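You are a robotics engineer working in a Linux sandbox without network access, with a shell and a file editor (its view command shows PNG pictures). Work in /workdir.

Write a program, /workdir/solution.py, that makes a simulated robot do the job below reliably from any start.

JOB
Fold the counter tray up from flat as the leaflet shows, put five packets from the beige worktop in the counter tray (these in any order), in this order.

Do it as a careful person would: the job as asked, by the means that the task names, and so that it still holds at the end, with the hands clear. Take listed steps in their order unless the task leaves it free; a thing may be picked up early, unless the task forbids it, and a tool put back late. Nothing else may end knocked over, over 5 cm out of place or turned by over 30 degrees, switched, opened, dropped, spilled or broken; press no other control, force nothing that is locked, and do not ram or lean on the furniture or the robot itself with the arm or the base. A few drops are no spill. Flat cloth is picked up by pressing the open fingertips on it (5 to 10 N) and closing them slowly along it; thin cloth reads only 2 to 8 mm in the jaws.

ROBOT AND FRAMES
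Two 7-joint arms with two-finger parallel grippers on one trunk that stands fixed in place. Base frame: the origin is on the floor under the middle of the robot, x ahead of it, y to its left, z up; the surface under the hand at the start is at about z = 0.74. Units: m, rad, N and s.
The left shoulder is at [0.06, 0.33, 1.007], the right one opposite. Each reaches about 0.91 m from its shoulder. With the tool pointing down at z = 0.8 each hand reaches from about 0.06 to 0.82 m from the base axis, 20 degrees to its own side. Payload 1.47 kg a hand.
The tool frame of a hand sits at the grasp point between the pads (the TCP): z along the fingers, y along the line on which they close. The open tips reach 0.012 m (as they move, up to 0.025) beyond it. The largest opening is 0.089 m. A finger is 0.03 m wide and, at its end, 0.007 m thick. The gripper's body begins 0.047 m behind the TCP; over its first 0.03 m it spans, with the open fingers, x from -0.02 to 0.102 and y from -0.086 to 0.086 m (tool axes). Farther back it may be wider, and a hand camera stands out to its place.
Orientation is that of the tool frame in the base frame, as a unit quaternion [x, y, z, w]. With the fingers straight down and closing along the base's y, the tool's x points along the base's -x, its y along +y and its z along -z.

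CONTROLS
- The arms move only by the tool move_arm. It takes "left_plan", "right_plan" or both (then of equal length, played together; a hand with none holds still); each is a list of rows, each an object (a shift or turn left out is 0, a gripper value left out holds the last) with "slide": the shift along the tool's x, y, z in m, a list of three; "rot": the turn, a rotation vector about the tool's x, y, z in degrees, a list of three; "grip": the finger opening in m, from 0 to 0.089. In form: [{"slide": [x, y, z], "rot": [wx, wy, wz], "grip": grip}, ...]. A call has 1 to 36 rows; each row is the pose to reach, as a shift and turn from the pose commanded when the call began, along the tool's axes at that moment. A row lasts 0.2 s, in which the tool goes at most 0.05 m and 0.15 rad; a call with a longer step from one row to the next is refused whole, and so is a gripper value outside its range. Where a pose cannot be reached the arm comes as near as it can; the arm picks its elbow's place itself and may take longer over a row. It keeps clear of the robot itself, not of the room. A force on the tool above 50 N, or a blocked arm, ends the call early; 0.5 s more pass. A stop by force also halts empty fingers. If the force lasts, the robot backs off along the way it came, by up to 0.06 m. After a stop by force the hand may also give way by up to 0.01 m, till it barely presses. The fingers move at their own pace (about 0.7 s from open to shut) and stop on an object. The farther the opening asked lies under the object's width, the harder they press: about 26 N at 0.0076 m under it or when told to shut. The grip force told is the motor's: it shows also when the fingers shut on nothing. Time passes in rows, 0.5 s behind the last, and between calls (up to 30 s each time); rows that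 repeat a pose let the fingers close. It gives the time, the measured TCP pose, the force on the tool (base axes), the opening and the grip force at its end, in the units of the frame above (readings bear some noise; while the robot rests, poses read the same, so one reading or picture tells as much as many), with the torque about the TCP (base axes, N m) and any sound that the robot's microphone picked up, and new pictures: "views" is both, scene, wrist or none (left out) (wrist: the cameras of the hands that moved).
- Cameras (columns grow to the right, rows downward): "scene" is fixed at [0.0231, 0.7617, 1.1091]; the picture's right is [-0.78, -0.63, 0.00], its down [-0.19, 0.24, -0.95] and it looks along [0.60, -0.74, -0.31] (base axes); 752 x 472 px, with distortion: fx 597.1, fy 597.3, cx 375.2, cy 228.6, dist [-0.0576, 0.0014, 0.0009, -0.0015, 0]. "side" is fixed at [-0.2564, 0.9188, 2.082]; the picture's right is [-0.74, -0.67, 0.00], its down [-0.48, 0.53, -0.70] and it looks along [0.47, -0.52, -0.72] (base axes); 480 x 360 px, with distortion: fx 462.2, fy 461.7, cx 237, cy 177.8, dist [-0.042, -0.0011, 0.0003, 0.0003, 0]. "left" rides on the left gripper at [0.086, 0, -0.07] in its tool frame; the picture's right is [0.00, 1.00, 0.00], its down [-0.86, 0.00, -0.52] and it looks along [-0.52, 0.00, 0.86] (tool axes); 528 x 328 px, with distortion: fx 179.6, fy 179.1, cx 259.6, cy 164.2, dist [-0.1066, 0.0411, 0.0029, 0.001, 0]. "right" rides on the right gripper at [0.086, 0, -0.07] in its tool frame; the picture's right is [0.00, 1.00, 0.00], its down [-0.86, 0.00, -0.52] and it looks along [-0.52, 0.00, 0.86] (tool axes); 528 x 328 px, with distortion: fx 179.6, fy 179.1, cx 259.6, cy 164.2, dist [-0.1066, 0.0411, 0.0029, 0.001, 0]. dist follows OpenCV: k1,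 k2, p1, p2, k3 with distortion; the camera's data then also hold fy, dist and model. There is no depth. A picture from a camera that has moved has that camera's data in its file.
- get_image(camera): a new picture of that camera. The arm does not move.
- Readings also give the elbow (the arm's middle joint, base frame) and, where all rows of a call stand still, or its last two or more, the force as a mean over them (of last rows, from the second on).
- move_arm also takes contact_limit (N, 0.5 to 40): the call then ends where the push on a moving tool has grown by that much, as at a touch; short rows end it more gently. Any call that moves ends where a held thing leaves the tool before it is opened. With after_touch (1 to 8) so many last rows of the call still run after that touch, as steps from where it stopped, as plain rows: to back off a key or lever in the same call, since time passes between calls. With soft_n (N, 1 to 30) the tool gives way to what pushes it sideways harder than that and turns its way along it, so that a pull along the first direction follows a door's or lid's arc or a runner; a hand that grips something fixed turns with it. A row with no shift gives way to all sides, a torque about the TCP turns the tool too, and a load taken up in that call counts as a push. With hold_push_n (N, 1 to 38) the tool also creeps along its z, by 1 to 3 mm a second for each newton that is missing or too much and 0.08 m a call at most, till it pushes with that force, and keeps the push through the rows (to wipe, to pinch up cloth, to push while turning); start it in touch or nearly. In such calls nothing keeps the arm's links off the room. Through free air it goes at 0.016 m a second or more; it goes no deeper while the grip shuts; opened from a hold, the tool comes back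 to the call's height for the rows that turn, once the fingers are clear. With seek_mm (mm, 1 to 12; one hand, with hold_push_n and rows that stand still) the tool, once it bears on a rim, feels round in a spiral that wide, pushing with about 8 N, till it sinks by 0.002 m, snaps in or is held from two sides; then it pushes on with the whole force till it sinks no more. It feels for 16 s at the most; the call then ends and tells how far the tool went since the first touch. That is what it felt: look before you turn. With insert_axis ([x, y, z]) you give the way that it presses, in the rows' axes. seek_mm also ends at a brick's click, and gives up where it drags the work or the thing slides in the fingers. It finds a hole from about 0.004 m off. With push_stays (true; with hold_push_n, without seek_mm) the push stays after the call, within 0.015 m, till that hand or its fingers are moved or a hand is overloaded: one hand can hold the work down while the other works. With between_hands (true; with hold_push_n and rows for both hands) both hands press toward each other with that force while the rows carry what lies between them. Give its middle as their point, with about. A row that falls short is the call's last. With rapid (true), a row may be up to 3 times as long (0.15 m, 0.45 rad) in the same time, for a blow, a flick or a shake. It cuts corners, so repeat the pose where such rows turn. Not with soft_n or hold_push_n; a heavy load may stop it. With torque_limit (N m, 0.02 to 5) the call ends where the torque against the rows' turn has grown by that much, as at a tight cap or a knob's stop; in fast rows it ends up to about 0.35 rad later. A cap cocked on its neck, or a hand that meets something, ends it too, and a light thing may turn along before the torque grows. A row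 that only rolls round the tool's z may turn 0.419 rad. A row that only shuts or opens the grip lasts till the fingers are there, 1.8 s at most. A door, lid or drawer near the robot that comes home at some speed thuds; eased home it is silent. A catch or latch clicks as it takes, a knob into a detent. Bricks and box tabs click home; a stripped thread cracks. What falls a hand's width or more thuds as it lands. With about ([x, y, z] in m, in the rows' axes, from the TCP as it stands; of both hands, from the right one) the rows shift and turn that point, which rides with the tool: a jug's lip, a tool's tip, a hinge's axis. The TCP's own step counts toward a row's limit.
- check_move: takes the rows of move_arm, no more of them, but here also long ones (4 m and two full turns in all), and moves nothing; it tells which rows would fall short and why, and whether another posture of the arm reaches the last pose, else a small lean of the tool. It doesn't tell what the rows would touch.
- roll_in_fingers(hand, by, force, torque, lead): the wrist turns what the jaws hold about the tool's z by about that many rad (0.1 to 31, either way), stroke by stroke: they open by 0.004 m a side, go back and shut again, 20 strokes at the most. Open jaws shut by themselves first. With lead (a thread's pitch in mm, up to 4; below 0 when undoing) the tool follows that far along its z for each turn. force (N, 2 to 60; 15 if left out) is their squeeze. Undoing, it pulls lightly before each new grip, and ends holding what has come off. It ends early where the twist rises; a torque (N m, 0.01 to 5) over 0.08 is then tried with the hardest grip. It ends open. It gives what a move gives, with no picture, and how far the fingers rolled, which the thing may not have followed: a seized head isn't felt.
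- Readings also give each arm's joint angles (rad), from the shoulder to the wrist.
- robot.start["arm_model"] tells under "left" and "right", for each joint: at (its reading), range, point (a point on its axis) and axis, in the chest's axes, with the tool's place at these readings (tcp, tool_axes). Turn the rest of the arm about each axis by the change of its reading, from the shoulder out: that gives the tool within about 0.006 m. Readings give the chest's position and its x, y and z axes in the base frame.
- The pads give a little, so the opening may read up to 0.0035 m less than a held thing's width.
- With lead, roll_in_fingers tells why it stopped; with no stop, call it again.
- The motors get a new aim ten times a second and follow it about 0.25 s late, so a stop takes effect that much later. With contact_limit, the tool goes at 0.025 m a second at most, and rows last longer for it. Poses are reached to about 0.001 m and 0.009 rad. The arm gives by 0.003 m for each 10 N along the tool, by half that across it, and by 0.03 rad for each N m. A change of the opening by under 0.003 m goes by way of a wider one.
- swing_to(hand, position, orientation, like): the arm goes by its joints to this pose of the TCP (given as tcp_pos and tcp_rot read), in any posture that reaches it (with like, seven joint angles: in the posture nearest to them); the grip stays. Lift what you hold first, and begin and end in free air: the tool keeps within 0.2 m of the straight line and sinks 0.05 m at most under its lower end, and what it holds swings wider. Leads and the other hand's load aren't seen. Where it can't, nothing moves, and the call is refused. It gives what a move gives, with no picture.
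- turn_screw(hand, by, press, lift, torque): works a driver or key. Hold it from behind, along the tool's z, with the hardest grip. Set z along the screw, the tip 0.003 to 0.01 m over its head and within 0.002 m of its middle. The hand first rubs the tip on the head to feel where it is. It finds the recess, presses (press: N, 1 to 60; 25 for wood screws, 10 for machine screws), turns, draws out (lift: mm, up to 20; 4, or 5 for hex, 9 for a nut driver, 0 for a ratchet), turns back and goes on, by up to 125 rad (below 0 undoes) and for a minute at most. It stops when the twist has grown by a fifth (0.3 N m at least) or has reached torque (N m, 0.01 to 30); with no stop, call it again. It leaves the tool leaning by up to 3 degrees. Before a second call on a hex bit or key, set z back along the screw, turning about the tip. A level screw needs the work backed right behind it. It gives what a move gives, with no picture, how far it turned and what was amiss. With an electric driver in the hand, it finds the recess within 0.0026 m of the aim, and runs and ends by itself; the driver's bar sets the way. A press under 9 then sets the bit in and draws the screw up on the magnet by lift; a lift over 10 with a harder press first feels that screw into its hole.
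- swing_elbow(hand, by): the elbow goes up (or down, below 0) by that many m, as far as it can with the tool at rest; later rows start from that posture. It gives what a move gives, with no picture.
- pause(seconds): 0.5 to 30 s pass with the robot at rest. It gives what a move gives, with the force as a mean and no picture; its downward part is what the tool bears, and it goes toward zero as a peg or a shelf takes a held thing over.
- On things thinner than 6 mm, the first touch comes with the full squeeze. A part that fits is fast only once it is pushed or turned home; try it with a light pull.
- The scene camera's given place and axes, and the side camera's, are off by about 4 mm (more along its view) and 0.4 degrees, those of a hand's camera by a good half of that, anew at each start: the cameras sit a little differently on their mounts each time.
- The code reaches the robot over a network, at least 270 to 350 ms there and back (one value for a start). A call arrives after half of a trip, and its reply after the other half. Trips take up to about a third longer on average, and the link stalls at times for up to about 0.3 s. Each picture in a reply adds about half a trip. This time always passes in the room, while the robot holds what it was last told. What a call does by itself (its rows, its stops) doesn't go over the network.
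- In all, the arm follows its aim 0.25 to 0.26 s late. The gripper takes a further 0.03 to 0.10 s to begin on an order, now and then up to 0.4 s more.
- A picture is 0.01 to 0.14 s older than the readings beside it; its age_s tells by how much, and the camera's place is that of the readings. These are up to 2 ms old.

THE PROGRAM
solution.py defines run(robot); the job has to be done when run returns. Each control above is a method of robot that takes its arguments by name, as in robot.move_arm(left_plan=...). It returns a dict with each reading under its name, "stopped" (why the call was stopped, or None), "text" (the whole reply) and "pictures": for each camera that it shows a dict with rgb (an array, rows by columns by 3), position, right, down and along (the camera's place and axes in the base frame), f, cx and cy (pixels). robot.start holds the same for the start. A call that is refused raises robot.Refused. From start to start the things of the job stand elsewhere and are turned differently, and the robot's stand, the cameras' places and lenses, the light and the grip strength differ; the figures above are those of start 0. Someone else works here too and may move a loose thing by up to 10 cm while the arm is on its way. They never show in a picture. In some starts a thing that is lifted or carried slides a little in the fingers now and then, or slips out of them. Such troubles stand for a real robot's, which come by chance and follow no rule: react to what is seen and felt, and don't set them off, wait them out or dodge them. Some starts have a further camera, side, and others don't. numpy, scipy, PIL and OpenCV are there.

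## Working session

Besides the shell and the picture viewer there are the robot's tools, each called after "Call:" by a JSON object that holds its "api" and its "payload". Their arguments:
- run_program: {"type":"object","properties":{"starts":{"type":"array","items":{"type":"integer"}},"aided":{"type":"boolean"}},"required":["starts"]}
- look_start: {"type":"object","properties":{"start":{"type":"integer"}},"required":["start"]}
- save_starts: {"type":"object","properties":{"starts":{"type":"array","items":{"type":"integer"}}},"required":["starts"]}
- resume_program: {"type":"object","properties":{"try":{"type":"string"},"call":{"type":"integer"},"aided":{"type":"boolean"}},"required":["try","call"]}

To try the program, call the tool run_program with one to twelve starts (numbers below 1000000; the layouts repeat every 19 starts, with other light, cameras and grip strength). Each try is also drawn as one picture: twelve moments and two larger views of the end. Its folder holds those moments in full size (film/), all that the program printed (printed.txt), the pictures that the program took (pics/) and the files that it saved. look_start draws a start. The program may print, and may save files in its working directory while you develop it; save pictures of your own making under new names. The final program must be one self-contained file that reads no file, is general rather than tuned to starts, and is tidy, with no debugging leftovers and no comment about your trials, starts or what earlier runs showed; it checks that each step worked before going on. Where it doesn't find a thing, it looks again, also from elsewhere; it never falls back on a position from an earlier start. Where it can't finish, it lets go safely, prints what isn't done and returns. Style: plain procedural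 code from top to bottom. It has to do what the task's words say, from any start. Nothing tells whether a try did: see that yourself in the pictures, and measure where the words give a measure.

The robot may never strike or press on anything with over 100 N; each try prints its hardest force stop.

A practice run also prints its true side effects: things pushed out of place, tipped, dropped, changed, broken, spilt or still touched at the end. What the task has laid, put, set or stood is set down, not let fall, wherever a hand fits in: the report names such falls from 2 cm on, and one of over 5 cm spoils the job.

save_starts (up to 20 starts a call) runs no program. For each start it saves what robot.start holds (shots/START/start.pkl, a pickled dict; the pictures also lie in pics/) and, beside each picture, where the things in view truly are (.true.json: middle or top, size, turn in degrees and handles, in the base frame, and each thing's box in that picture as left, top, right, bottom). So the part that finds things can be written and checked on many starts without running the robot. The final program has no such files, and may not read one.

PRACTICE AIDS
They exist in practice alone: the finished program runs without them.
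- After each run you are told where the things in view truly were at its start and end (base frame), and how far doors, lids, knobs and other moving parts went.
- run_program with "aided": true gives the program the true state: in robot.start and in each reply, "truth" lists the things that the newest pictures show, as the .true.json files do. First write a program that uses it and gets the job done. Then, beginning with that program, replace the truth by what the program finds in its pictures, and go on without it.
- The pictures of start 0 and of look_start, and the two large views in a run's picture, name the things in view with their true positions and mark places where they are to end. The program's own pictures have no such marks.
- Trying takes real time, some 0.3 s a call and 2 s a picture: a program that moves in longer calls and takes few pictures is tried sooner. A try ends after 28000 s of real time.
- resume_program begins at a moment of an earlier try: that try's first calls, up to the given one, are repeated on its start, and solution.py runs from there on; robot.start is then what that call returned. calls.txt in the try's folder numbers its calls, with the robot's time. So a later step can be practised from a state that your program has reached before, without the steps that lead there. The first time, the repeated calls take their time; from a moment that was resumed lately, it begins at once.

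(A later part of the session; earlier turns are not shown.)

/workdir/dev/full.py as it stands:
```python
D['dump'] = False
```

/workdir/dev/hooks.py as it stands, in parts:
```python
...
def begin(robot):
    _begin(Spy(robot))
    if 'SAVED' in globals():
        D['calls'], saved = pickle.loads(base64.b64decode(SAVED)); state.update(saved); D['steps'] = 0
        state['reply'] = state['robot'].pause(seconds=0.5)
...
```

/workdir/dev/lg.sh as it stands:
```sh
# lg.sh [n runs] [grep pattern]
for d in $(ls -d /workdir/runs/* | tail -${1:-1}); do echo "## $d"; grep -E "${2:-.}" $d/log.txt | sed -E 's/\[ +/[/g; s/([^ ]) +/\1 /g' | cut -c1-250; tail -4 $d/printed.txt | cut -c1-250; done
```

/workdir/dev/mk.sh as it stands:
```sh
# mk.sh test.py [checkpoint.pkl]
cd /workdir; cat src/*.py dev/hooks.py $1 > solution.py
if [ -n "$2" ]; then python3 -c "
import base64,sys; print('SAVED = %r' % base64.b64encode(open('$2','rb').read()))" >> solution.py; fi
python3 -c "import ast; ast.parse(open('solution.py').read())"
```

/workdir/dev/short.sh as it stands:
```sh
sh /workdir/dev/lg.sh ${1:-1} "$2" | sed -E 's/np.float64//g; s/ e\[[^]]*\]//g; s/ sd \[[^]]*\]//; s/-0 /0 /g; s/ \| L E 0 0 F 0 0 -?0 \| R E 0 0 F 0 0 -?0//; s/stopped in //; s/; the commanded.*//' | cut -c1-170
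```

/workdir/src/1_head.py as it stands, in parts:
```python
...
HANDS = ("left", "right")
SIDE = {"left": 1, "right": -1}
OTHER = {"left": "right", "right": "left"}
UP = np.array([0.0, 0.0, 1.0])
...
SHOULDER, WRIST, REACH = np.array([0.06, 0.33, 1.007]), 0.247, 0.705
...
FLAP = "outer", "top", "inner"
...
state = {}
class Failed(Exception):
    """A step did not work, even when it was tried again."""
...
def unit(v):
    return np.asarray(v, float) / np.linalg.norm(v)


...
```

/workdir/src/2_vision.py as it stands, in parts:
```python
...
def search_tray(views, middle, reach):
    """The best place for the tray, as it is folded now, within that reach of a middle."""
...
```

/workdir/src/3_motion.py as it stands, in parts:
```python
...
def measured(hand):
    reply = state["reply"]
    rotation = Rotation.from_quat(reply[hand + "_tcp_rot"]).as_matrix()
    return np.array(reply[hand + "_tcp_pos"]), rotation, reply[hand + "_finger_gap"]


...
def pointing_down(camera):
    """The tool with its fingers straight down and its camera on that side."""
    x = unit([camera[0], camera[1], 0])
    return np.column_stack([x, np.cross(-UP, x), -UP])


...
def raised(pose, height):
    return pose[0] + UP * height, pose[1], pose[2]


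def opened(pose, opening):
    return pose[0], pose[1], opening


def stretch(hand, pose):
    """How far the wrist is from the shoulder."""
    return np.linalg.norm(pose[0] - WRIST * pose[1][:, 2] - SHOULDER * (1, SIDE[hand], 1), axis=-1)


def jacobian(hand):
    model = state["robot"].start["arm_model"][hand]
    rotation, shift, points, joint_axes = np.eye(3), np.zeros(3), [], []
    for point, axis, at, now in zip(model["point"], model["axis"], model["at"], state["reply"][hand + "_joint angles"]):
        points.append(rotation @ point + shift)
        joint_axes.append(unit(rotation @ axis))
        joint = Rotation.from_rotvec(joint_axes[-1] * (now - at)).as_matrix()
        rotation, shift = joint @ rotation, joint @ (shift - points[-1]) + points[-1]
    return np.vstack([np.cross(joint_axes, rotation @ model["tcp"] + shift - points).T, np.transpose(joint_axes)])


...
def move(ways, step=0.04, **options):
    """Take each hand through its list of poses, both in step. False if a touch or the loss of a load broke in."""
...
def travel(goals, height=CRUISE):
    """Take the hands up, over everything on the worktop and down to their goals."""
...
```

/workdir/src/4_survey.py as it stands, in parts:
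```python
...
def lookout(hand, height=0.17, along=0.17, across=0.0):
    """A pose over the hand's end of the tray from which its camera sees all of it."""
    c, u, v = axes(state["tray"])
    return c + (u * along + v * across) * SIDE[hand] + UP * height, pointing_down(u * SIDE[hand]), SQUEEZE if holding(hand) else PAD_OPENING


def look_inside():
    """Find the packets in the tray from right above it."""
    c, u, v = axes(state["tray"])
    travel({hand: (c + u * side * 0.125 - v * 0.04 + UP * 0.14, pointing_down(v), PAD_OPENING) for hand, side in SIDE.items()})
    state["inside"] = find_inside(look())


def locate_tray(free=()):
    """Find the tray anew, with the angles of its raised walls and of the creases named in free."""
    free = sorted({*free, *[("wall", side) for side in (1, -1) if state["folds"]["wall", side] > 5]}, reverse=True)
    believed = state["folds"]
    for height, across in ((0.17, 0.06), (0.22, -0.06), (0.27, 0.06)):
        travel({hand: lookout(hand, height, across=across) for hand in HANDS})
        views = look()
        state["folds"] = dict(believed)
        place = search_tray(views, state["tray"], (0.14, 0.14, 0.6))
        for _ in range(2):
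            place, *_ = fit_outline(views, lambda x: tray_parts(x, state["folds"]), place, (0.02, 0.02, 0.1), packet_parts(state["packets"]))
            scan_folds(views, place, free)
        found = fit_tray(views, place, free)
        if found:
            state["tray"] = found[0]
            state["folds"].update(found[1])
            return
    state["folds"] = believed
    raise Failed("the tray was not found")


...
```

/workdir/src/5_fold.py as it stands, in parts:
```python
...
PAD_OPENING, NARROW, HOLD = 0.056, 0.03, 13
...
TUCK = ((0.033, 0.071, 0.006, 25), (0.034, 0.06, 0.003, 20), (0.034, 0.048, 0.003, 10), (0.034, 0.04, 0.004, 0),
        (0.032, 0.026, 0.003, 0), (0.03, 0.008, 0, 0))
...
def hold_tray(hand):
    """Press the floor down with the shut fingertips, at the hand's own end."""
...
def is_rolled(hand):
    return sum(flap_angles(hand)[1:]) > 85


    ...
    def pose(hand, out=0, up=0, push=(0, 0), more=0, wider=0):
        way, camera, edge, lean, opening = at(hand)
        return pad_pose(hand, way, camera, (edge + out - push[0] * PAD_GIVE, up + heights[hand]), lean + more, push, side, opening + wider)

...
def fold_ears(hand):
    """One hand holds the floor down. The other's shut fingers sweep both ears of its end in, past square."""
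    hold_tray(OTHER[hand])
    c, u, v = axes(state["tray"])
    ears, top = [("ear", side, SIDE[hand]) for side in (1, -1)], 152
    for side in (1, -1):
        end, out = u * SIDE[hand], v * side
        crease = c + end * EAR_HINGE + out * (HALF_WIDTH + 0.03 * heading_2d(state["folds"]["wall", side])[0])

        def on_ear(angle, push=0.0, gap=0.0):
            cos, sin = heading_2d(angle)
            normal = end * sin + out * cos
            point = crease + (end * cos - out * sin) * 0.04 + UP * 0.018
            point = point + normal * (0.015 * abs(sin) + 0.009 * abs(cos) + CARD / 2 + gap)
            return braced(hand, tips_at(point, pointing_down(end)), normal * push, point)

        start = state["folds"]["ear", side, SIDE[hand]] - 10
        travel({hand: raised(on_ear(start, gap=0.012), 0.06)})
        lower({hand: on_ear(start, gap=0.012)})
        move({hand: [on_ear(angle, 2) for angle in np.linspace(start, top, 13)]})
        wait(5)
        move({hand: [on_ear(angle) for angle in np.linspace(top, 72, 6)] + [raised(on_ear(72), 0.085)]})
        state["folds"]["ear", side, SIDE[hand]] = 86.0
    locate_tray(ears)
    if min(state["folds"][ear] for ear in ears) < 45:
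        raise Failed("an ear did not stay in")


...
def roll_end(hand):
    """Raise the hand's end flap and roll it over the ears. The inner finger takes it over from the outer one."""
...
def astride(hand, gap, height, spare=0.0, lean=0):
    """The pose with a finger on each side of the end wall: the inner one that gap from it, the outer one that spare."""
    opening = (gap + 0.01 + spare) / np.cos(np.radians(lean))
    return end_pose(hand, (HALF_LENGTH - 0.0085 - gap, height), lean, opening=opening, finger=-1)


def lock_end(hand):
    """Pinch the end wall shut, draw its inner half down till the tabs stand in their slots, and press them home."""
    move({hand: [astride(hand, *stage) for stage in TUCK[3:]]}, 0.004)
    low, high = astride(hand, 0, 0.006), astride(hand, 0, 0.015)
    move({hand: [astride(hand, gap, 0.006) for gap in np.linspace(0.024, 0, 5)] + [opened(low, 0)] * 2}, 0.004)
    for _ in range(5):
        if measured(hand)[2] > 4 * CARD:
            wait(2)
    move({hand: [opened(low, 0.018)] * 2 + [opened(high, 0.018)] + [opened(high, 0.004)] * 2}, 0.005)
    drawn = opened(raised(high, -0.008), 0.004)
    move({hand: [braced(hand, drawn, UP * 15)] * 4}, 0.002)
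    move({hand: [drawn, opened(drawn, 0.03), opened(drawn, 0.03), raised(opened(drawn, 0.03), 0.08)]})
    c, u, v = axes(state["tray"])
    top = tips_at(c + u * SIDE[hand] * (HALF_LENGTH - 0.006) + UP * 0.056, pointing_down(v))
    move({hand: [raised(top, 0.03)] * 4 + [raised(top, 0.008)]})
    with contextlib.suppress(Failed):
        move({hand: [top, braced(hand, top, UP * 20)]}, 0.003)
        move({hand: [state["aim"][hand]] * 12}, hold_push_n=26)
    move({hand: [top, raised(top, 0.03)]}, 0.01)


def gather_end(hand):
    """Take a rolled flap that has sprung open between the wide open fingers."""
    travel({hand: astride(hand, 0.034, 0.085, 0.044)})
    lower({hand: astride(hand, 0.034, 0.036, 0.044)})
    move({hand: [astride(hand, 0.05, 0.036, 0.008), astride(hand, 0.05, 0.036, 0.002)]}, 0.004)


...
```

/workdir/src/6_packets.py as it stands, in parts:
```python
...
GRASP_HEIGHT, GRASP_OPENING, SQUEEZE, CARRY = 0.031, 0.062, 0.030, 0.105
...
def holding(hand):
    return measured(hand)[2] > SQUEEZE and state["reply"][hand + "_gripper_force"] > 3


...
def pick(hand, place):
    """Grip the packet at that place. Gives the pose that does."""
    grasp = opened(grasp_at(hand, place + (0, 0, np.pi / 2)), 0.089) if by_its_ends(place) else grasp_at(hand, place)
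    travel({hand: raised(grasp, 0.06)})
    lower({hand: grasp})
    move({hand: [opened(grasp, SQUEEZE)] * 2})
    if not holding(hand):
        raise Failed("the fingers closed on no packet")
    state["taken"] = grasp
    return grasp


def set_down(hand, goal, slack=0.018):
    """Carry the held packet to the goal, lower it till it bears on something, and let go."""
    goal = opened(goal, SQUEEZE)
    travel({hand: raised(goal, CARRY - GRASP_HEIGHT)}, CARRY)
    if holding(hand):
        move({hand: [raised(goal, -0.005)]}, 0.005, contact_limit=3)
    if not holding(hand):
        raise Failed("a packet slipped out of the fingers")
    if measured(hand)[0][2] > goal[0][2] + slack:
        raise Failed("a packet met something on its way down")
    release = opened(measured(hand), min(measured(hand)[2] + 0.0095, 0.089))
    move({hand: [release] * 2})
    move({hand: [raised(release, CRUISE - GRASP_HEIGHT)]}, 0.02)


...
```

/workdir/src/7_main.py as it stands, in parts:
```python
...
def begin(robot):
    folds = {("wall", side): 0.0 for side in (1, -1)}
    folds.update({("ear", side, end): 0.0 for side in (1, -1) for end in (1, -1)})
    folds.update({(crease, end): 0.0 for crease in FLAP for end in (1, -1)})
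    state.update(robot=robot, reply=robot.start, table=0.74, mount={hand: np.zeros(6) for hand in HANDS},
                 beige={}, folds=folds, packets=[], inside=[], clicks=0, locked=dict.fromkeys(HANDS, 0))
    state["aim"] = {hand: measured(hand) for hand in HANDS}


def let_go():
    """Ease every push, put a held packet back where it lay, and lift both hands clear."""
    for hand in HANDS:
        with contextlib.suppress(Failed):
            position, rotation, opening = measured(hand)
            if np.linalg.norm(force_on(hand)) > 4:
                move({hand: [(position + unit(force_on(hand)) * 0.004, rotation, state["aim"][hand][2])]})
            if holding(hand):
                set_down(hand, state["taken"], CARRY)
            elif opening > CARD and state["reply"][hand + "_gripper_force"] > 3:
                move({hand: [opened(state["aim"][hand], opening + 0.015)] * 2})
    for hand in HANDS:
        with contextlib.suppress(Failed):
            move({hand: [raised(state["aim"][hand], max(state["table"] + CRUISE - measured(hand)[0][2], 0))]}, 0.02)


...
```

```bash
cd /workdir; python3 - <<'E'
def rep(a,b,n=1):
    global s
    assert s.count(a)==n,(s.count(a),a)
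    s=s.replace(a,b)
s=open('src/5_fold.py').read()
rep('''    move({hand: [astride(hand, *stage) for stage in TUCK[3:]]}, 0.004)
''','''    move({hand: [astride(hand, *stage) for stage in TUCK[3:]]}, 0.004)
    move({OTHER[hand]: [raised(measured(OTHER[hand])[:2] + (0.0,), height) for height in (0.005, 0.08)]})
''')
rep('''        hold_tray(OTHER[hand])
        if is_rolled(hand):
            gather_end(hand)
        else:
            roll_end(hand)
        state["folds"].update({(crease, end): 90.0 for crease in FLAP} | {("ear", side, end): 90.0 for side in (1, -1)})
        try:
            lock_end(hand)
        finally:
''','''        hold_tray(OTHER[hand])
        try:
            if is_rolled(hand):
                gather_end(hand)
            else:
                roll_end(hand)
            state["folds"].update({(crease, end): 90.0 for crease in FLAP} | {("ear", side, end): 90.0 for side in (1, -1)})
            lock_end(hand)
        except Failed:
            move({hand: [opened(measured(hand), 0.089)] * 2})
            raise
        finally:
''')
rep('''raised(measured(OTHER[hand])[:2] + (0.0,), height)''','''raised(opened(measured(OTHER[hand]), 0), height)''')
open('src/5_fold.py','w').write(s)

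s=open('src/3_motion.py').read()
rep('''def jacobian(hand):
''','''def within_reach(hand, pose):
    """The pose, drawn toward the shoulder as far as the arm needs."""
    home = unit((SHOULDER * (1, SIDE[hand], 1) - pose[0]) * (1, 1, 0))
    return pose[0] + home * 1.1 * max(stretch(hand, pose) - REACH + 0.02, 0), pose[1], pose[2]


def jacobian(hand):
''')
open('src/3_motion.py','w').write(s)

s=open('src/4_survey.py').read()
rep('''    return c + (u * along + v * across) * SIDE[hand] + UP * height, pointing_down(u * SIDE[hand]), SQUEEZE if holding(hand) else PAD_OPENING
''','''    point = c + (u * along + v * across) * SIDE[hand] + UP * height
    return within_reach(hand, (point, pointing_down(u * SIDE[hand]), PAD_OPENING))
''')
rep('''    travel({hand: (c + u * side * 0.125 - v * 0.04 + UP * 0.14, pointing_down(v), PAD_OPENING) for hand, side in SIDE.items()})
''','''    travel({hand: within_reach(hand, (c + u * side * 0.125 - v * 0.04 + UP * 0.14, pointing_down(v), PAD_OPENING))
            for hand, side in SIDE.items()})
''')
rep('''    for height, across in ((0.17, 0.06), (0.22, -0.06), (0.27, 0.06)):
        travel({hand: lookout(hand, height, across=across) for hand in HANDS})
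''','''    for i, height in enumerate((0.17, 0.22, 0.27)):
        travel({hand: lookout(hand, height, across=np.copysign(0.06, state["tray"][2]) * (-1) ** i) for hand in HANDS})
''')
rep('''search_tray(views, state["tray"], (0.14, 0.14, 0.6))
        for _''','''search_tray(views, state["tray"], (0.14 + 0.04 * i, 0.14 + 0.04 * i, 0.6 + 0.4 * i))
        for _''')
open('src/4_survey.py','w').write(s)

s=open('src/6_packets.py').read()
rep('''    return measured(hand)[2] > SQUEEZE and state["reply"][hand + "_gripper_force"] > 3
''','''    """Whether the fingers were told to grip a packet, and still do."""
    return state["aim"][hand][2] == SQUEEZE < measured(hand)[2] and state["reply"][hand + "_gripper_force"] > 3
''')
open('src/6_packets.py','w').write(s)
E
grep -n "SQUEEZE\|NARROW =" src/*.py | cut -c1-150
```

```text
src/6_packets.py:4:GRASP_HEIGHT, GRASP_OPENING, SQUEEZE, CARRY = 0.031, 0.062, 0.030, 0.105
src/6_packets.py:50:    return state["aim"][hand][2] == SQUEEZE < measured(hand)[2] and state["reply"][hand + "_gripper_force"] > 3
src/6_packets.py:72:    move({hand: [opened(grasp, SQUEEZE)] * 2})
src/6_packets.py:81:    goal = opened(goal, SQUEEZE)
src/6_packets.py:231:    travel({hand: opened(raised(grasp_at(hand, from_tray(slot)), CARRY - GRASP_HEIGHT + CARD), SQUEEZE)}, CARRY)
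```

```bash
cd /workdir; python3 - <<'E'
def rep(a,b,n=1):
    global s
    assert s.count(a)==n,(s.count(a),a)
    s=s.replace(a,b)
s=open('src/6_packets.py').read()
rep('''    """Whether the fingers were told to grip a packet, and still do."""
    return state["aim"][hand][2] == SQUEEZE < measured(hand)[2] and state["reply"][hand + "_gripper_force"] > 3
''','''    return hand in state["taken"] and measured(hand)[2] > SQUEEZE and state["reply"][hand + "_gripper_force"] > 3
''')
rep('''    if not holding(hand):
        raise Failed("the fingers closed on no packet")
    state["taken"] = grasp
''','''    state["taken"] = {hand: grasp}
    if not holding(hand):
        raise Failed("the fingers closed on no packet")
''')
rep('''    move({hand: [release] * 2})
''','''    move({hand: [release] * 2})
    state["taken"] = {}
''')
open('src/6_packets.py','w').write(s)
s=open('src/7_main.py').read()
rep('''set_down(hand, state["taken"], CARRY)''','''set_down(hand, state["taken"][hand], CARRY)''')
rep('''inside=[], clicks=0,''','''inside=[], taken={}, clicks=0,''')
rep('''    for hand in HANDS:
        with contextlib.suppress(Failed):
            move({hand: [raised(state''','''    state["taken"] = {}
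    for hand in HANDS:
        with contextlib.suppress(Failed):
            move({hand: [raised(state''')
open('src/7_main.py','w').write(s)
E
sed -i "s/state.update(saved); D\['steps'\] = 0/state.update(saved); state['taken'] = {}; D['steps'] = 0/" dev/hooks.py
sh dev/mk.sh dev/full.py
```

```text
(no output)
```

Call:
{"api": "run_program", "payload": {"starts": [1,5,7,8,9,10], "aided": true}}

```text
start 1: the program ran to its end; ended at 932 s after 452 calls; force stops 0; side effects: none; picture: runs/088_start1/film.png
truly, at the start (base frame, m): counter tray middle [0.637, 0.084, 0.741], turned -128.0 degrees; packet middle [0.708, 0.396, 0.76], turned -71.0 degrees; counter tray inside top [0.641, 0.081, 0.743], turned -128.0 degrees; packet middle [0.62, -0.347, 0.76], turned -93.0 degrees; packet middle [0.595, 0.409, 0.76], turned -118.0 degrees; packet middle [0.503, -0.229, 0.76], turned -59.0 degrees; packet middle [0.509, 0.39, 0.76], turned -82.0 degrees; counter tray right inner wall middle [0.489, -0.104, 0.741], turned to 0.0 degrees (shut 90.0, open 0.0); counter tray right wall top middle [0.508, -0.081, 0.741], turned to 0.0 degrees (shut 90.0, open 0.0); counter tray right outer wall middle [0.526, -0.058, 0.741], turned to 0.0 degrees (shut 90.0, open 0.0); counter tray right front ear middle [0.443, 0.002, 0.741], turned to 0.0 degrees (shut 90.0, open 0.0); counter tray right back ear middle [0.603, -0.124, 0.741], turned to 0.0 degrees (shut 90.0, open 0.0); counter tray front wall middle [0.556, 0.148, 0.741], turned to 0.0 degrees (shut 90.0, open 0.0); counter tray back wall middle [0.718, 0.02, 0.741], turned to 0.0 degrees (shut 90.0, open 0.0)
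truly, at the end (base frame, m): counter tray middle [0.554, -0.052, 0.741], turned -96.0 degrees; packet middle [0.572, -0.149, 0.763], turned -5.0 degrees; counter tray inside top [0.558, -0.052, 0.743], turned -96.0 degrees; packet middle [0.52, -0.094, 0.763], turned -8.0 degrees; packet middle [0.582, -0.055, 0.763], turned 178.0 degrees; packet middle [0.533, -0.001, 0.763], turned 172.0 degrees; packet middle [0.592, 0.046, 0.763], turned 175.0 degrees; counter tray left wall top middle [0.568, 0.098, 0.794], turned to 93.7 degrees (shut 90.0, open 0.0); counter tray right wall top middle [0.539, -0.201, 0.794], turned to 94.8 degrees (shut 90.0, open 0.0); counter tray left outer wall middle [0.569, 0.101, 0.768], turned to 89.5 degrees (shut 90.0, open 0.0); counter tray right outer wall middle [0.538, -0.204, 0.768], turned to 89.5 degrees (shut 90.0, open 0.0); counter tray left inner wall middle [0.568, 0.094, 0.768], turned to 85.5 degrees (shut 90.0, open 0.0); counter tray right inner wall middle [0.539, -0.197, 0.768], turned to 84.4 degrees (shut 90.0, open 0.0); counter tray left back ear middle [0.611, 0.094, 0.768], turned to 89.6 degrees (shut 90.0, open 0.0); counter tray left front ear middle [0.525, 0.102, 0.769], turned to 89.6 degrees (shut 90.0, open 0.0); counter tray right back ear middle [0.582, -0.205, 0.768], turned to 89.6 degrees (shut 90.0, open 0.0)
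truly, parts that move: counter tray right inner wall turns from 90 (shut) to 0 (open) degrees: 0 at the start, 0 to 109.6 on the way, 84.4 at the end; counter tray right wall top turns from 90 (shut) to 0 (open) degrees: 0 at the start, 0 to 98 on the way, 94.8 at the end; counter tray right outer wall turns from 90 (shut) to 0 (open) degrees: 0 at the start, 0 to 90.5 on the way, 89.5 at the end; counter tray right front ear turns from 90 (shut) to 0 (open) degrees: 0 at the start, -16.9 to 150.6 on the way, 89.6 at the end; counter tray right back ear turns from 90 (shut) to 0 (open) degrees: 0 at the start, -27.8 to 157.3 on the way, 89.6 at the end; counter tray front wall turns from 90 (shut) to 0 (open) degrees: 0 at the start, 0 to 143.6 on the way, 86.3 at the end; counter tray back wall turns from 90 (shut) to 0 (open) degrees: 0 at the start, 0 to 148.1 on the way, 88 at the end; counter tray left front ear turns from 90 (shut) to 0 (open) degrees: 0 at the start, -16.9 to 149.5 on the way, 89.6 at the end
The tray is folded and locked, and five packets lie in it.

start 5: the program ran to its end; ended at 799 s after 378 calls; force stops 0; side effects: none; picture: runs/088_start5/film.png
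truly, at the start (base frame, m): counter tray middle [0.54, -0.093, 0.741], turned 94.0 degrees; packet middle [0.535, 0.248, 0.76], turned -84.0 degrees; counter tray inside top [0.536, -0.094, 0.743], turned 94.0 degrees; packet middle [0.393, -0.398, 0.76], turned -114.0 degrees; packet middle [0.364, 0.252, 0.76], turned -87.0 degrees; packet middle [0.497, -0.447, 0.76], turned -79.0 degrees; packet middle [0.688, 0.205, 0.76], turned -97.0 degrees; counter tray left back ear middle [0.453, -0.285, 0.741], turned to 0.0 degrees (shut 90.0, open 0.0); counter tray back wall middle [0.437, -0.102, 0.741], turned to 0.0 degrees (shut 90.0, open 0.0); counter tray left outer wall middle [0.554, -0.273, 0.741], turned to 0.0 degrees (shut 90.0, open 0.0); counter tray left wall top middle [0.556, -0.303, 0.741], turned to 0.0 degrees (shut 90.0, open 0.0); counter tray left inner wall middle [0.559, -0.332, 0.741], turned to 0.0 degrees (shut 90.0, open 0.0); counter tray right back ear middle [0.424, 0.082, 0.741], turned to 0.0 degrees (shut 90.0, open 0.0); counter tray left front ear middle [0.656, -0.269, 0.741], turned to 0.0 degrees (shut 90.0, open 0.0); counter tray right inner wall middle [0.521, 0.145, 0.741], turned to 0.0 degrees (shut 90.0, open 0.0); counter tray right wall top middle [0.524, 0.116, 0.741], turned to 0.0 degrees (shut 90.0, open 0.0)
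truly, at the end (base frame, m): counter tray middle [0.523, -0.086, 0.741], turned 79.0 degrees; packet middle [0.533, -0.185, 0.763], turned -11.0 degrees; counter tray inside top [0.52, -0.086, 0.743], turned 79.0 degrees; packet middle [0.571, 0.003, 0.763], turned 169.0 degrees; packet middle [0.554, -0.09, 0.763], turned 169.0 degrees; packet middle [0.483, -0.128, 0.763], turned -11.0 degrees; packet middle [0.503, -0.035, 0.763], turned 169.0 degrees; counter tray right wall top middle [0.553, 0.061, 0.794], turned to 94.6 degrees (shut 90.0, open 0.0); counter tray left wall top middle [0.494, -0.234, 0.794], turned to 94.7 degrees (shut 90.0, open 0.0); counter tray right outer wall middle [0.553, 0.064, 0.768], turned to 89.5 degrees (shut 90.0, open 0.0); counter tray left outer wall middle [0.494, -0.237, 0.768], turned to 89.5 degrees (shut 90.0, open 0.0); counter tray right inner wall middle [0.552, 0.057, 0.768], turned to 84.6 degrees (shut 90.0, open 0.0); counter tray left inner wall middle [0.495, -0.23, 0.768], turned to 84.5 degrees (shut 90.0, open 0.0); counter tray right back ear middle [0.51, 0.069, 0.769], turned to 89.6 degrees (shut 90.0, open 0.0); counter tray right front ear middle [0.595, 0.052, 0.768], turned to 89.6 degrees (shut 90.0, open 0.0); counter tray left front ear middle [0.536, -0.242, 0.768], turned to 89.6 degrees (shut 90.0, open 0.0)
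truly, parts that move: counter tray left back ear turns from 90 (shut) to 0 (open) degrees: 0 at the start, -23.2 to 149.9 on the way, 89.6 at the end; counter tray back wall turns from 90 (shut) to 0 (open) degrees: 0 at the start, 0 to 146 on the way, 86.2 at the end; counter tray left outer wall turns from 90 (shut) to 0 (open) degrees: 0 at the start, 0 to 90.5 on the way, 89.5 at the end; counter tray left wall top turns from 90 (shut) to 0 (open) degrees: 0 at the start, 0 to 97.9 on the way, 94.7 at the end; counter tray left inner wall turns from 90 (shut) to 0 (open) degrees: 0 at the start, 0 to 110.1 on the way, 84.5 at the end; counter tray right back ear turns from 90 (shut) to 0 (open) degrees: 0 at the start, -23.2 to 147 on the way, 89.6 at the end; counter tray left front ear turns from 90 (shut) to 0 (open) degrees: 0 at the start, -27.8 to 157.8 on the way, 89.6 at the end; counter tray right inner wall turns from 90 (shut) to 0 (open) degrees: 0 at the start, 0 to 108.8 on the way, 84.6 at the end
The tray is folded and locked, and five packets lie in it.

start 7: the program ran to its end; ended at 777 s after 355 calls; force stops 0; side effects: none; picture: runs/088_start7/film.png
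truly, at the start (base frame, m): counter tray middle [0.528, 0.044, 0.741], turned -106.0 degrees; packet middle [0.419, -0.334, 0.76], turned -77.0 degrees; counter tray inside top [0.531, 0.043, 0.743], turned -106.0 degrees; packet middle [0.616, -0.302, 0.76], turned -66.0 degrees; packet middle [0.644, 0.433, 0.76], turned -88.0 degrees; packet middle [0.4, 0.437, 0.76], turned -103.0 degrees; packet middle [0.397, 0.29, 0.76], turned -108.0 degrees; counter tray right front ear middle [0.378, -0.104, 0.741], turned to 0.0 degrees (shut 90.0, open 0.0); counter tray right outer wall middle [0.477, -0.129, 0.741], turned to 0.0 degrees (shut 90.0, open 0.0); counter tray right wall top middle [0.469, -0.158, 0.741], turned to 0.0 degrees (shut 90.0, open 0.0); counter tray right inner wall middle [0.461, -0.186, 0.741], turned to 0.0 degrees (shut 90.0, open 0.0); counter tray front wall middle [0.429, 0.073, 0.741], turned to 0.0 degrees (shut 90.0, open 0.0); counter tray left front ear middle [0.482, 0.249, 0.741], turned to 0.0 degrees (shut 90.0, open 0.0); counter tray right back ear middle [0.574, -0.162, 0.741], turned to 0.0 degrees (shut 90.0, open 0.0); counter tray left outer wall middle [0.578, 0.217, 0.741], turned to 0.0 degrees (shut 90.0, open 0.0); counter tray left wall top middle [0.586, 0.245, 0.741], turned to 0.0 degrees (shut 90.0, open 0.0)
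truly, at the end (base frame, m): counter tray middle [0.459, 0.048, 0.741], turned -102.0 degrees; packet middle [0.485, 0.045, 0.763], turned 177.0 degrees; counter tray inside top [0.463, 0.047, 0.743], turned -102.0 degrees; packet middle [0.422, 0.008, 0.763], turned -12.0 degrees; packet middle [0.464, -0.054, 0.763], turned -12.0 degrees; packet middle [0.442, 0.1, 0.763], turned 168.0 degrees; packet middle [0.506, 0.135, 0.763], turned 168.0 degrees; counter tray right wall top middle [0.427, -0.099, 0.794], turned to 93.4 degrees (shut 90.0, open 0.0); counter tray left wall top middle [0.49, 0.195, 0.794], turned to 93.9 degrees (shut 90.0, open 0.0); counter tray right outer wall middle [0.426, -0.102, 0.768], turned to 89.5 degrees (shut 90.0, open 0.0); counter tray left outer wall middle [0.491, 0.198, 0.768], turned to 89.5 degrees (shut 90.0, open 0.0); counter tray right inner wall middle [0.428, -0.095, 0.768], turned to 85.8 degrees (shut 90.0, open 0.0); counter tray left inner wall middle [0.489, 0.191, 0.768], turned to 85.4 degrees (shut 90.0, open 0.0); counter tray left front ear middle [0.447, 0.204, 0.769], turned to 89.6 degrees (shut 90.0, open 0.0); counter tray right front ear middle [0.384, -0.09, 0.769], turned to 89.6 degrees (shut 90.0, open 0.0); counter tray right back ear middle [0.47, -0.108, 0.769], turned to 89.6 degrees (shut 90.0, open 0.0)
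truly, parts that move: counter tray right front ear turns from 90 (shut) to 0 (open) degrees: 0 at the start, -22.5 to 144.8 on the way, 89.6 at the end; counter tray right outer wall turns from 90 (shut) to 0 (open) degrees: 0 at the start, 0 to 90.6 on the way, 89.5 at the end; counter tray right wall top turns from 90 (shut) to 0 (open) degrees: 0 at the start, 0 to 98.3 on the way, 93.4 at the end; counter tray right inner wall turns from 90 (shut) to 0 (open) degrees: 0 at the start, 0 to 109.4 on the way, 85.8 at the end; counter tray front wall turns from 90 (shut) to 0 (open) degrees: 0 at the start, 0 to 145.8 on the way, 86.2 at the end; counter tray left front ear turns from 90 (shut) to 0 (open) degrees: 0 at the start, -22.5 to 147.6 on the way, 89.6 at the end; counter tray right back ear turns from 90 (shut) to 0 (open) degrees: 0 at the start, -27.8 to 160.5 on the way, 89.6 at the end; counter tray left outer wall turns from 90 (shut) to 0 (open) degrees: 0 at the start, 0 to 92 on the way, 89.5 at the end
The tray is folded and locked, and five packets lie in it.

start 8: the program ran to its end; ended at 783 s after 375 calls; force stops 0; side effects: none; picture: runs/088_start8/film.png
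truly, at the start (base frame, m): counter tray middle [0.481, -0.005, 0.741], turned 106.0 degrees; packet middle [0.664, 0.336, 0.76], turned -93.0 degrees; counter tray inside top [0.478, -0.006, 0.743], turned 106.0 degrees; packet middle [0.455, 0.349, 0.76], turned -111.0 degrees; packet middle [0.321, 0.381, 0.76], turned -93.0 degrees; packet middle [0.564, -0.337, 0.76], turned -67.0 degrees; packet middle [0.394, -0.4, 0.76], turned -106.0 degrees; counter tray right wall top middle [0.424, 0.197, 0.741], turned to 0.0 degrees (shut 90.0, open 0.0); counter tray right inner wall middle [0.416, 0.225, 0.741], turned to 0.0 degrees (shut 90.0, open 0.0); counter tray right outer wall middle [0.433, 0.168, 0.741], turned to 0.0 degrees (shut 90.0, open 0.0); counter tray right back ear middle [0.333, 0.144, 0.741], turned to 0.0 degrees (shut 90.0, open 0.0); counter tray right front ear middle [0.529, 0.2, 0.741], turned to 0.0 degrees (shut 90.0, open 0.0); counter tray left back ear middle [0.434, -0.21, 0.741], turned to 0.0 degrees (shut 90.0, open 0.0); counter tray left outer wall middle [0.53, -0.178, 0.741], turned to 0.0 degrees (shut 90.0, open 0.0); counter tray left wall top middle [0.539, -0.207, 0.741], turned to 0.0 degrees (shut 90.0, open 0.0); counter tray left inner wall middle [0.547, -0.236, 0.741], turned to 0.0 degrees (shut 90.0, open 0.0)
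truly, at the end (base frame, m): counter tray middle [0.43, -0.042, 0.741], turned 102.0 degrees; packet middle [0.412, -0.094, 0.763], turned 12.0 degrees; counter tray inside top [0.426, -0.043, 0.743], turned 102.0 degrees; packet middle [0.474, -0.133, 0.763], turned 12.0 degrees; packet middle [0.456, -0.037, 0.763], turned -168.0 degrees; packet middle [0.392, -0.002, 0.763], turned -168.0 degrees; packet middle [0.438, 0.057, 0.763], turned -168.0 degrees; counter tray left wall top middle [0.46, -0.189, 0.794], turned to 94.8 degrees (shut 90.0, open 0.0); counter tray right wall top middle [0.4, 0.105, 0.794], turned to 94.8 degrees (shut 90.0, open 0.0); counter tray left outer wall middle [0.461, -0.193, 0.768], turned to 89.5 degrees (shut 90.0, open 0.0); counter tray right outer wall middle [0.399, 0.108, 0.768], turned to 89.5 degrees (shut 90.0, open 0.0); counter tray left inner wall middle [0.46, -0.186, 0.768], turned to 84.4 degrees (shut 90.0, open 0.0); counter tray left back ear middle [0.417, -0.198, 0.769], turned to 89.6 degrees (shut 90.0, open 0.0); counter tray right inner wall middle [0.401, 0.101, 0.768], turned to 84.4 degrees (shut 90.0, open 0.0); counter tray left front ear middle [0.503, -0.181, 0.769], turned to 89.6 degrees (shut 90.0, open 0.0); counter tray right front ear middle [0.443, 0.114, 0.769], turned to 89.6 degrees (shut 90.0, open 0.0)
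truly, parts that move: counter tray right wall top turns from 90 (shut) to 0 (open) degrees: 0 at the start, 0 to 98.2 on the way, 94.8 at the end; counter tray right inner wall turns from 90 (shut) to 0 (open) degrees: 0 at the start, 0 to 109.2 on the way, 84.4 at the end; counter tray right outer wall turns from 90 (shut) to 0 (open) degrees: 0 at the start, -0.1 to 92.5 on the way, 89.5 at the end; counter tray right back ear turns from 90 (shut) to 0 (open) degrees: 0 at the start, -17.4 to 146.2 on the way, 89.6 at the end; counter tray right front ear turns from 90 (shut) to 0 (open) degrees: 0 at the start, -24.9 to 155.1 on the way, 89.6 at the end; counter tray left back ear turns from 90 (shut) to 0 (open) degrees: 0 at the start, -17.4 to 150.8 on the way, 89.6 at the end; counter tray left outer wall turns from 90 (shut) to 0 (open) degrees: 0 at the start, 0 to 90.5 on the way, 89.5 at the end; counter tray left wall top turns from 90 (shut) to 0 (open) degrees: 0 at the start, 0 to 98.2 on the way, 94.8 at the end
The tray is folded and locked, and five packets lie in it.

start 9: the program ran to its end; ended at 842 s after 404 calls; force stops 0; side effects: none; picture: runs/088_start9/film.png
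truly, at the start (base frame, m): counter tray middle [0.517, 0.157, 0.741], turned 77.0 degrees; packet middle [0.472, -0.281, 0.76], turned -61.0 degrees; counter tray inside top [0.513, 0.158, 0.743], turned 77.0 degrees; packet middle [0.525, 0.501, 0.76], turned -109.0 degrees; packet middle [0.646, -0.246, 0.76], turned -52.0 degrees; packet middle [0.398, 0.465, 0.76], turned -90.0 degrees; packet middle [0.679, 0.47, 0.76], turned -63.0 degrees; counter tray left inner wall middle [0.464, -0.077, 0.741], turned to 0.0 degrees (shut 90.0, open 0.0); counter tray left wall top middle [0.471, -0.048, 0.741], turned to 0.0 degrees (shut 90.0, open 0.0); counter tray left outer wall middle [0.477, -0.019, 0.741], turned to 0.0 degrees (shut 90.0, open 0.0); counter tray left back ear middle [0.377, -0.001, 0.741], turned to 0.0 degrees (shut 90.0, open 0.0); counter tray left front ear middle [0.576, -0.045, 0.741], turned to 0.0 degrees (shut 90.0, open 0.0); counter tray right back ear middle [0.458, 0.359, 0.741], turned to 0.0 degrees (shut 90.0, open 0.0); counter tray right inner wall middle [0.569, 0.39, 0.741], turned to 0.0 degrees (shut 90.0, open 0.0); counter tray right wall top middle [0.563, 0.362, 0.741], turned to 0.0 degrees (shut 90.0, open 0.0); counter tray back wall middle [0.416, 0.179, 0.741], turned to 0.0 degrees (shut 90.0, open 0.0)
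truly, at the end (base frame, m): counter tray middle [0.469, 0.13, 0.741], turned 69.0 degrees; packet middle [0.494, 0.117, 0.763], turned 159.0 degrees; counter tray inside top [0.466, 0.131, 0.743], turned 69.0 degrees; packet middle [0.462, 0.185, 0.763], turned 159.0 degrees; packet middle [0.533, 0.208, 0.763], turned 159.0 degrees; packet middle [0.425, 0.099, 0.763], turned -21.0 degrees; packet middle [0.463, 0.03, 0.763], turned -21.0 degrees; counter tray right wall top middle [0.524, 0.27, 0.794], turned to 94.7 degrees (shut 90.0, open 0.0); counter tray left wall top middle [0.415, -0.01, 0.794], turned to 93.7 degrees (shut 90.0, open 0.0); counter tray right outer wall middle [0.525, 0.273, 0.768], turned to 89.5 degrees (shut 90.0, open 0.0); counter tray left outer wall middle [0.414, -0.014, 0.768], turned to 89.5 degrees (shut 90.0, open 0.0); counter tray right inner wall middle [0.522, 0.266, 0.768], turned to 84.5 degrees (shut 90.0, open 0.0); counter tray left inner wall middle [0.416, -0.007, 0.768], turned to 85.5 degrees (shut 90.0, open 0.0); counter tray right front ear middle [0.564, 0.254, 0.769], turned to 89.6 degrees (shut 90.0, open 0.0); counter tray right back ear middle [0.483, 0.286, 0.769], turned to 89.6 degrees (shut 90.0, open 0.0); counter tray left front ear middle [0.456, -0.026, 0.769], turned to 89.6 degrees (shut 90.0, open 0.0)
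truly, parts that move: counter tray left inner wall turns from 90 (shut) to 0 (open) degrees: 0 at the start, 0 to 110.9 on the way, 85.5 at the end; counter tray left wall top turns from 90 (shut) to 0 (open) degrees: 0 at the start, 0 to 97.9 on the way, 93.7 at the end; counter tray left outer wall turns from 90 (shut) to 0 (open) degrees: 0 at the start, 0 to 90.5 on the way, 89.5 at the end; counter tray left back ear turns from 90 (shut) to 0 (open) degrees: 0 at the start, -14.6 to 153.5 on the way, 89.6 at the end; counter tray left front ear turns from 90 (shut) to 0 (open) degrees: 0 at the start, -27.9 to 152.8 on the way, 89.6 at the end; counter tray right back ear turns from 90 (shut) to 0 (open) degrees: 0 at the start, -14.6 to 149.6 on the way, 89.6 at the end; counter tray right inner wall turns from 90 (shut) to 0 (open) degrees: 0 at the start, 0 to 109.3 on the way, 84.5 at the end; counter tray right wall top turns from 90 (shut) to 0 (open) degrees: 0 at the start, 0 to 97.7 on the way, 94.7 at the end
The tray is folded and locked, and five packets lie in it.

start 10: the program ran to its end; ended at 687 s after 309 calls; force stops 0; side effects: none; picture: runs/088_start10/film.png
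truly, at the start (base frame, m): counter tray middle [0.509, -0.016, 0.741], turned 104.0 degrees; packet middle [0.417, 0.362, 0.76], turned -96.0 degrees; counter tray inside top [0.505, -0.016, 0.743], turned 104.0 degrees; packet middle [0.512, 0.327, 0.76], turned -85.0 degrees; packet middle [0.624, -0.371, 0.76], turned -84.0 degrees; packet middle [0.706, 0.231, 0.76], turned -80.0 degrees; packet middle [0.433, -0.336, 0.76], turned -100.0 degrees; counter tray right inner wall middle [0.453, 0.217, 0.741], turned to 0.0 degrees (shut 90.0, open 0.0); counter tray right wall top middle [0.46, 0.188, 0.741], turned to 0.0 degrees (shut 90.0, open 0.0); counter tray right outer wall middle [0.467, 0.159, 0.741], turned to 0.0 degrees (shut 90.0, open 0.0); counter tray right front ear middle [0.565, 0.187, 0.741], turned to 0.0 degrees (shut 90.0, open 0.0); counter tray left back ear middle [0.453, -0.219, 0.741], turned to 0.0 degrees (shut 90.0, open 0.0); counter tray left outer wall middle [0.551, -0.191, 0.741], turned to 0.0 degrees (shut 90.0, open 0.0); counter tray right back ear middle [0.367, 0.14, 0.741], turned to 0.0 degrees (shut 90.0, open 0.0); counter tray back wall middle [0.409, -0.04, 0.741], turned to 0.0 degrees (shut 90.0, open 0.0); counter tray left wall top middle [0.558, -0.22, 0.741], turned to 0.0 degrees (shut 90.0, open 0.0)
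truly, at the end (base frame, m): counter tray middle [0.508, -0.017, 0.741], turned 110.0 degrees; packet middle [0.535, -0.009, 0.763], turned -160.0 degrees; counter tray inside top [0.504, -0.019, 0.743], turned 110.0 degrees; packet middle [0.498, -0.071, 0.763], turned 20.0 degrees; packet middle [0.465, 0.016, 0.763], turned -160.0 degrees; packet middle [0.565, -0.1, 0.763], turned 21.0 degrees; packet middle [0.5, 0.079, 0.763], turned -160.0 degrees; counter tray right wall top middle [0.456, 0.124, 0.794], turned to 93.8 degrees (shut 90.0, open 0.0); counter tray left wall top middle [0.56, -0.158, 0.794], turned to 94.8 degrees (shut 90.0, open 0.0); counter tray right outer wall middle [0.454, 0.127, 0.768], turned to 89.5 degrees (shut 90.0, open 0.0); counter tray left outer wall middle [0.561, -0.161, 0.768], turned to 89.5 degrees (shut 90.0, open 0.0); counter tray right inner wall middle [0.457, 0.12, 0.768], turned to 85.4 degrees (shut 90.0, open 0.0); counter tray right front ear middle [0.497, 0.139, 0.769], turned to 89.6 degrees (shut 90.0, open 0.0); counter tray right back ear middle [0.414, 0.108, 0.769], turned to 89.6 degrees (shut 90.0, open 0.0); counter tray left inner wall middle [0.559, -0.155, 0.768], turned to 84.5 degrees (shut 90.0, open 0.0); counter tray left front ear middle [0.601, -0.143, 0.769], turned to 89.6 degrees (shut 90.0, open 0.0)
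truly, parts that move: counter tray right inner wall turns from 90 (shut) to 0 (open) degrees: 0 at the start, 0 to 109.2 on the way, 85.4 at the end; counter tray right wall top turns from 90 (shut) to 0 (open) degrees: 0 at the start, 0 to 96.8 on the way, 93.8 at the end; counter tray right outer wall turns from 90 (shut) to 0 (open) degrees: 0 at the start, -0.1 to 92 on the way, 89.5 at the end; counter tray right front ear turns from 90 (shut) to 0 (open) degrees: 0 at the start, -25.2 to 155.8 on the way, 89.6 at the end; counter tray left back ear turns from 90 (shut) to 0 (open) degrees: 0 at the start, -26.2 to 151.8 on the way, 89.6 at the end; counter tray left outer wall turns from 90 (shut) to 0 (open) degrees: 0 at the start, 0 to 90.5 on the way, 89.5 at the end; counter tray right back ear turns from 90 (shut) to 0 (open) degrees: 0 at the start, -26.2 to 147.6 on the way, 89.6 at the end; counter tray back wall turns from 90 (shut) to 0 (open) degrees: 0 at the start, 0 to 147.1 on the way, 86.1 at the end
The tray is folded and locked, and five packets lie in it.
```

```bash
cd /workdir; sh dev/short.sh 6 'STOP.*limit|FAIL|== (fold_w|fill)|REACH|NOFIT|inside'
```

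```text
## /workdir/runs/088_start1
== fold_walls W 88 86 | L E -13 -5 F 0 0 0 | R E -13 -5 F 0 0 0 call 153 t=332
  NOFIT 347 share 0.80 W 88 86 | L E 90 90 F 90 94 86 | R E 90 90 F 90 95 84
FAILED 347 the tray was not where it had been seen [('fill_tray', 1220), ('stow', 1204), ('g', 1348), ('confirm_tray', 692)] W 88 86 | L E 90 90 F 90 94 86 | R E 90 90 F 
  inside 2 [1 1 1] [-1 0 1]
FAILED 395 a packet slipped out of the fingers [('fill_tray', 1220), ('stow', 1205), ('set_down', 1056)] W 88 86 | L E 90 90 F 90 94 86 | R E 90 90 F 90 95 84
  inside 3 [-1 2 2] [1 2 2] [-1 -1 -1]
  inside 5 [-1 0 -2] [0 1 -1] [0 -3 -2] [-1 0 -17] [-9 2 -1]
== fill_tray W 88 86 | L E 90 90 F 90 94 86 | R E 90 90 F 90 95 84 call 451 t=927
The tray is folded and locked, and five packets lie in it.
## /workdir/runs/088_start10
== fold_walls W 88 88 | L E -11 -12 F 0 0 0 | R E -11 -12 F 0 0 0 call 105 t=237
  inside 5 [-6 -6 3] [0 3 0] [-1 1 1] [-2 2 2] [-4 5 -9]
== fill_tray W 86 86 | L E 90 90 F 90 94 85 | R E 90 90 F 90 95 84 call 308 t=682
The tray is folded and locked, and five packets lie in it.
## /workdir/runs/088_start5
== fold_walls W 88 87 | L E -13 -10 F 0 0 0 | R E -13 -10 F 0 0 0 call 147 t=308
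FAILED 310 the fingers closed on no packet [('fill_tray', 1220), ('stow', 1201), ('pick', 1045)] W 88 86 | L E 90 90 F 90 95 85 | R E 90 90 F 90 95 84
  inside 2 [-1 3 0] [2 3 3]
  inside 5 [1 -3 0] [-1 3 -1] [1 0 -14] [-2 1 -2] [-1 -1 0]
== fill_tray W 88 86 | L E 90 90 F 90 95 85 | R E 90 90 F 90 95 84 call 377 t=794
The tray is folded and locked, and five packets lie in it.
## /workdir/runs/088_start7
== fold_walls W 88 87 | L E -13 -9 F 0 0 0 | R E -13 -9 F 0 0 0 call 143 t=304
  inside 5 [1 2 0] [-1 0 -1] [0 2 14] [-1 2 11] [0 1 2]
== fill_tray W 87 86 | L E 90 90 F 90 94 85 | R E 90 90 F 90 93 86 call 354 t=772
The tray is folded and locked, and five packets lie in it.
## /workdir/runs/088_start8
== fold_walls W 87 86 | L E -11 -6 F 0 0 0 | R E -11 -6 F 0 0 0 call 140 t=289
FAILED 332 the fingers closed on no packet [('fill_tray', 1220), ('stow', 1201), ('pick', 1045)] W 86 86 | L E 90 90 F 90 95 84 | R E 90 90 F 90 95 84
  inside 4 [1 0 -1] [0 0 -17] [1 2 2] [1 -1 -1]
  inside 5 [0 3 1] [-2 1 -19] [1 2 1] [1 -1 0] [2 0 -8]
== fill_tray W 86 86 | L E 90 90 F 90 95 84 | R E 90 90 F 90 95 84 call 374 t=778
The tray is folded and locked, and five packets lie in it.
## /workdir/runs/088_start9
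== fold_walls W 88 85 | L E -13 0 F 0 0 0 | R E -13 0 F 0 0 0 call 166 t=336
  inside 5 [-7 2 0] [1 1 1] [-8 3 0] [0 -2 -3] [-2 -2 -1]
== fill_tray W 86 86 | L E 90 90 F 90 95 84 | R E 90 90 F 90 94 86 call 402 t=836
The tray is folded and locked, and five packets lie in it.
```

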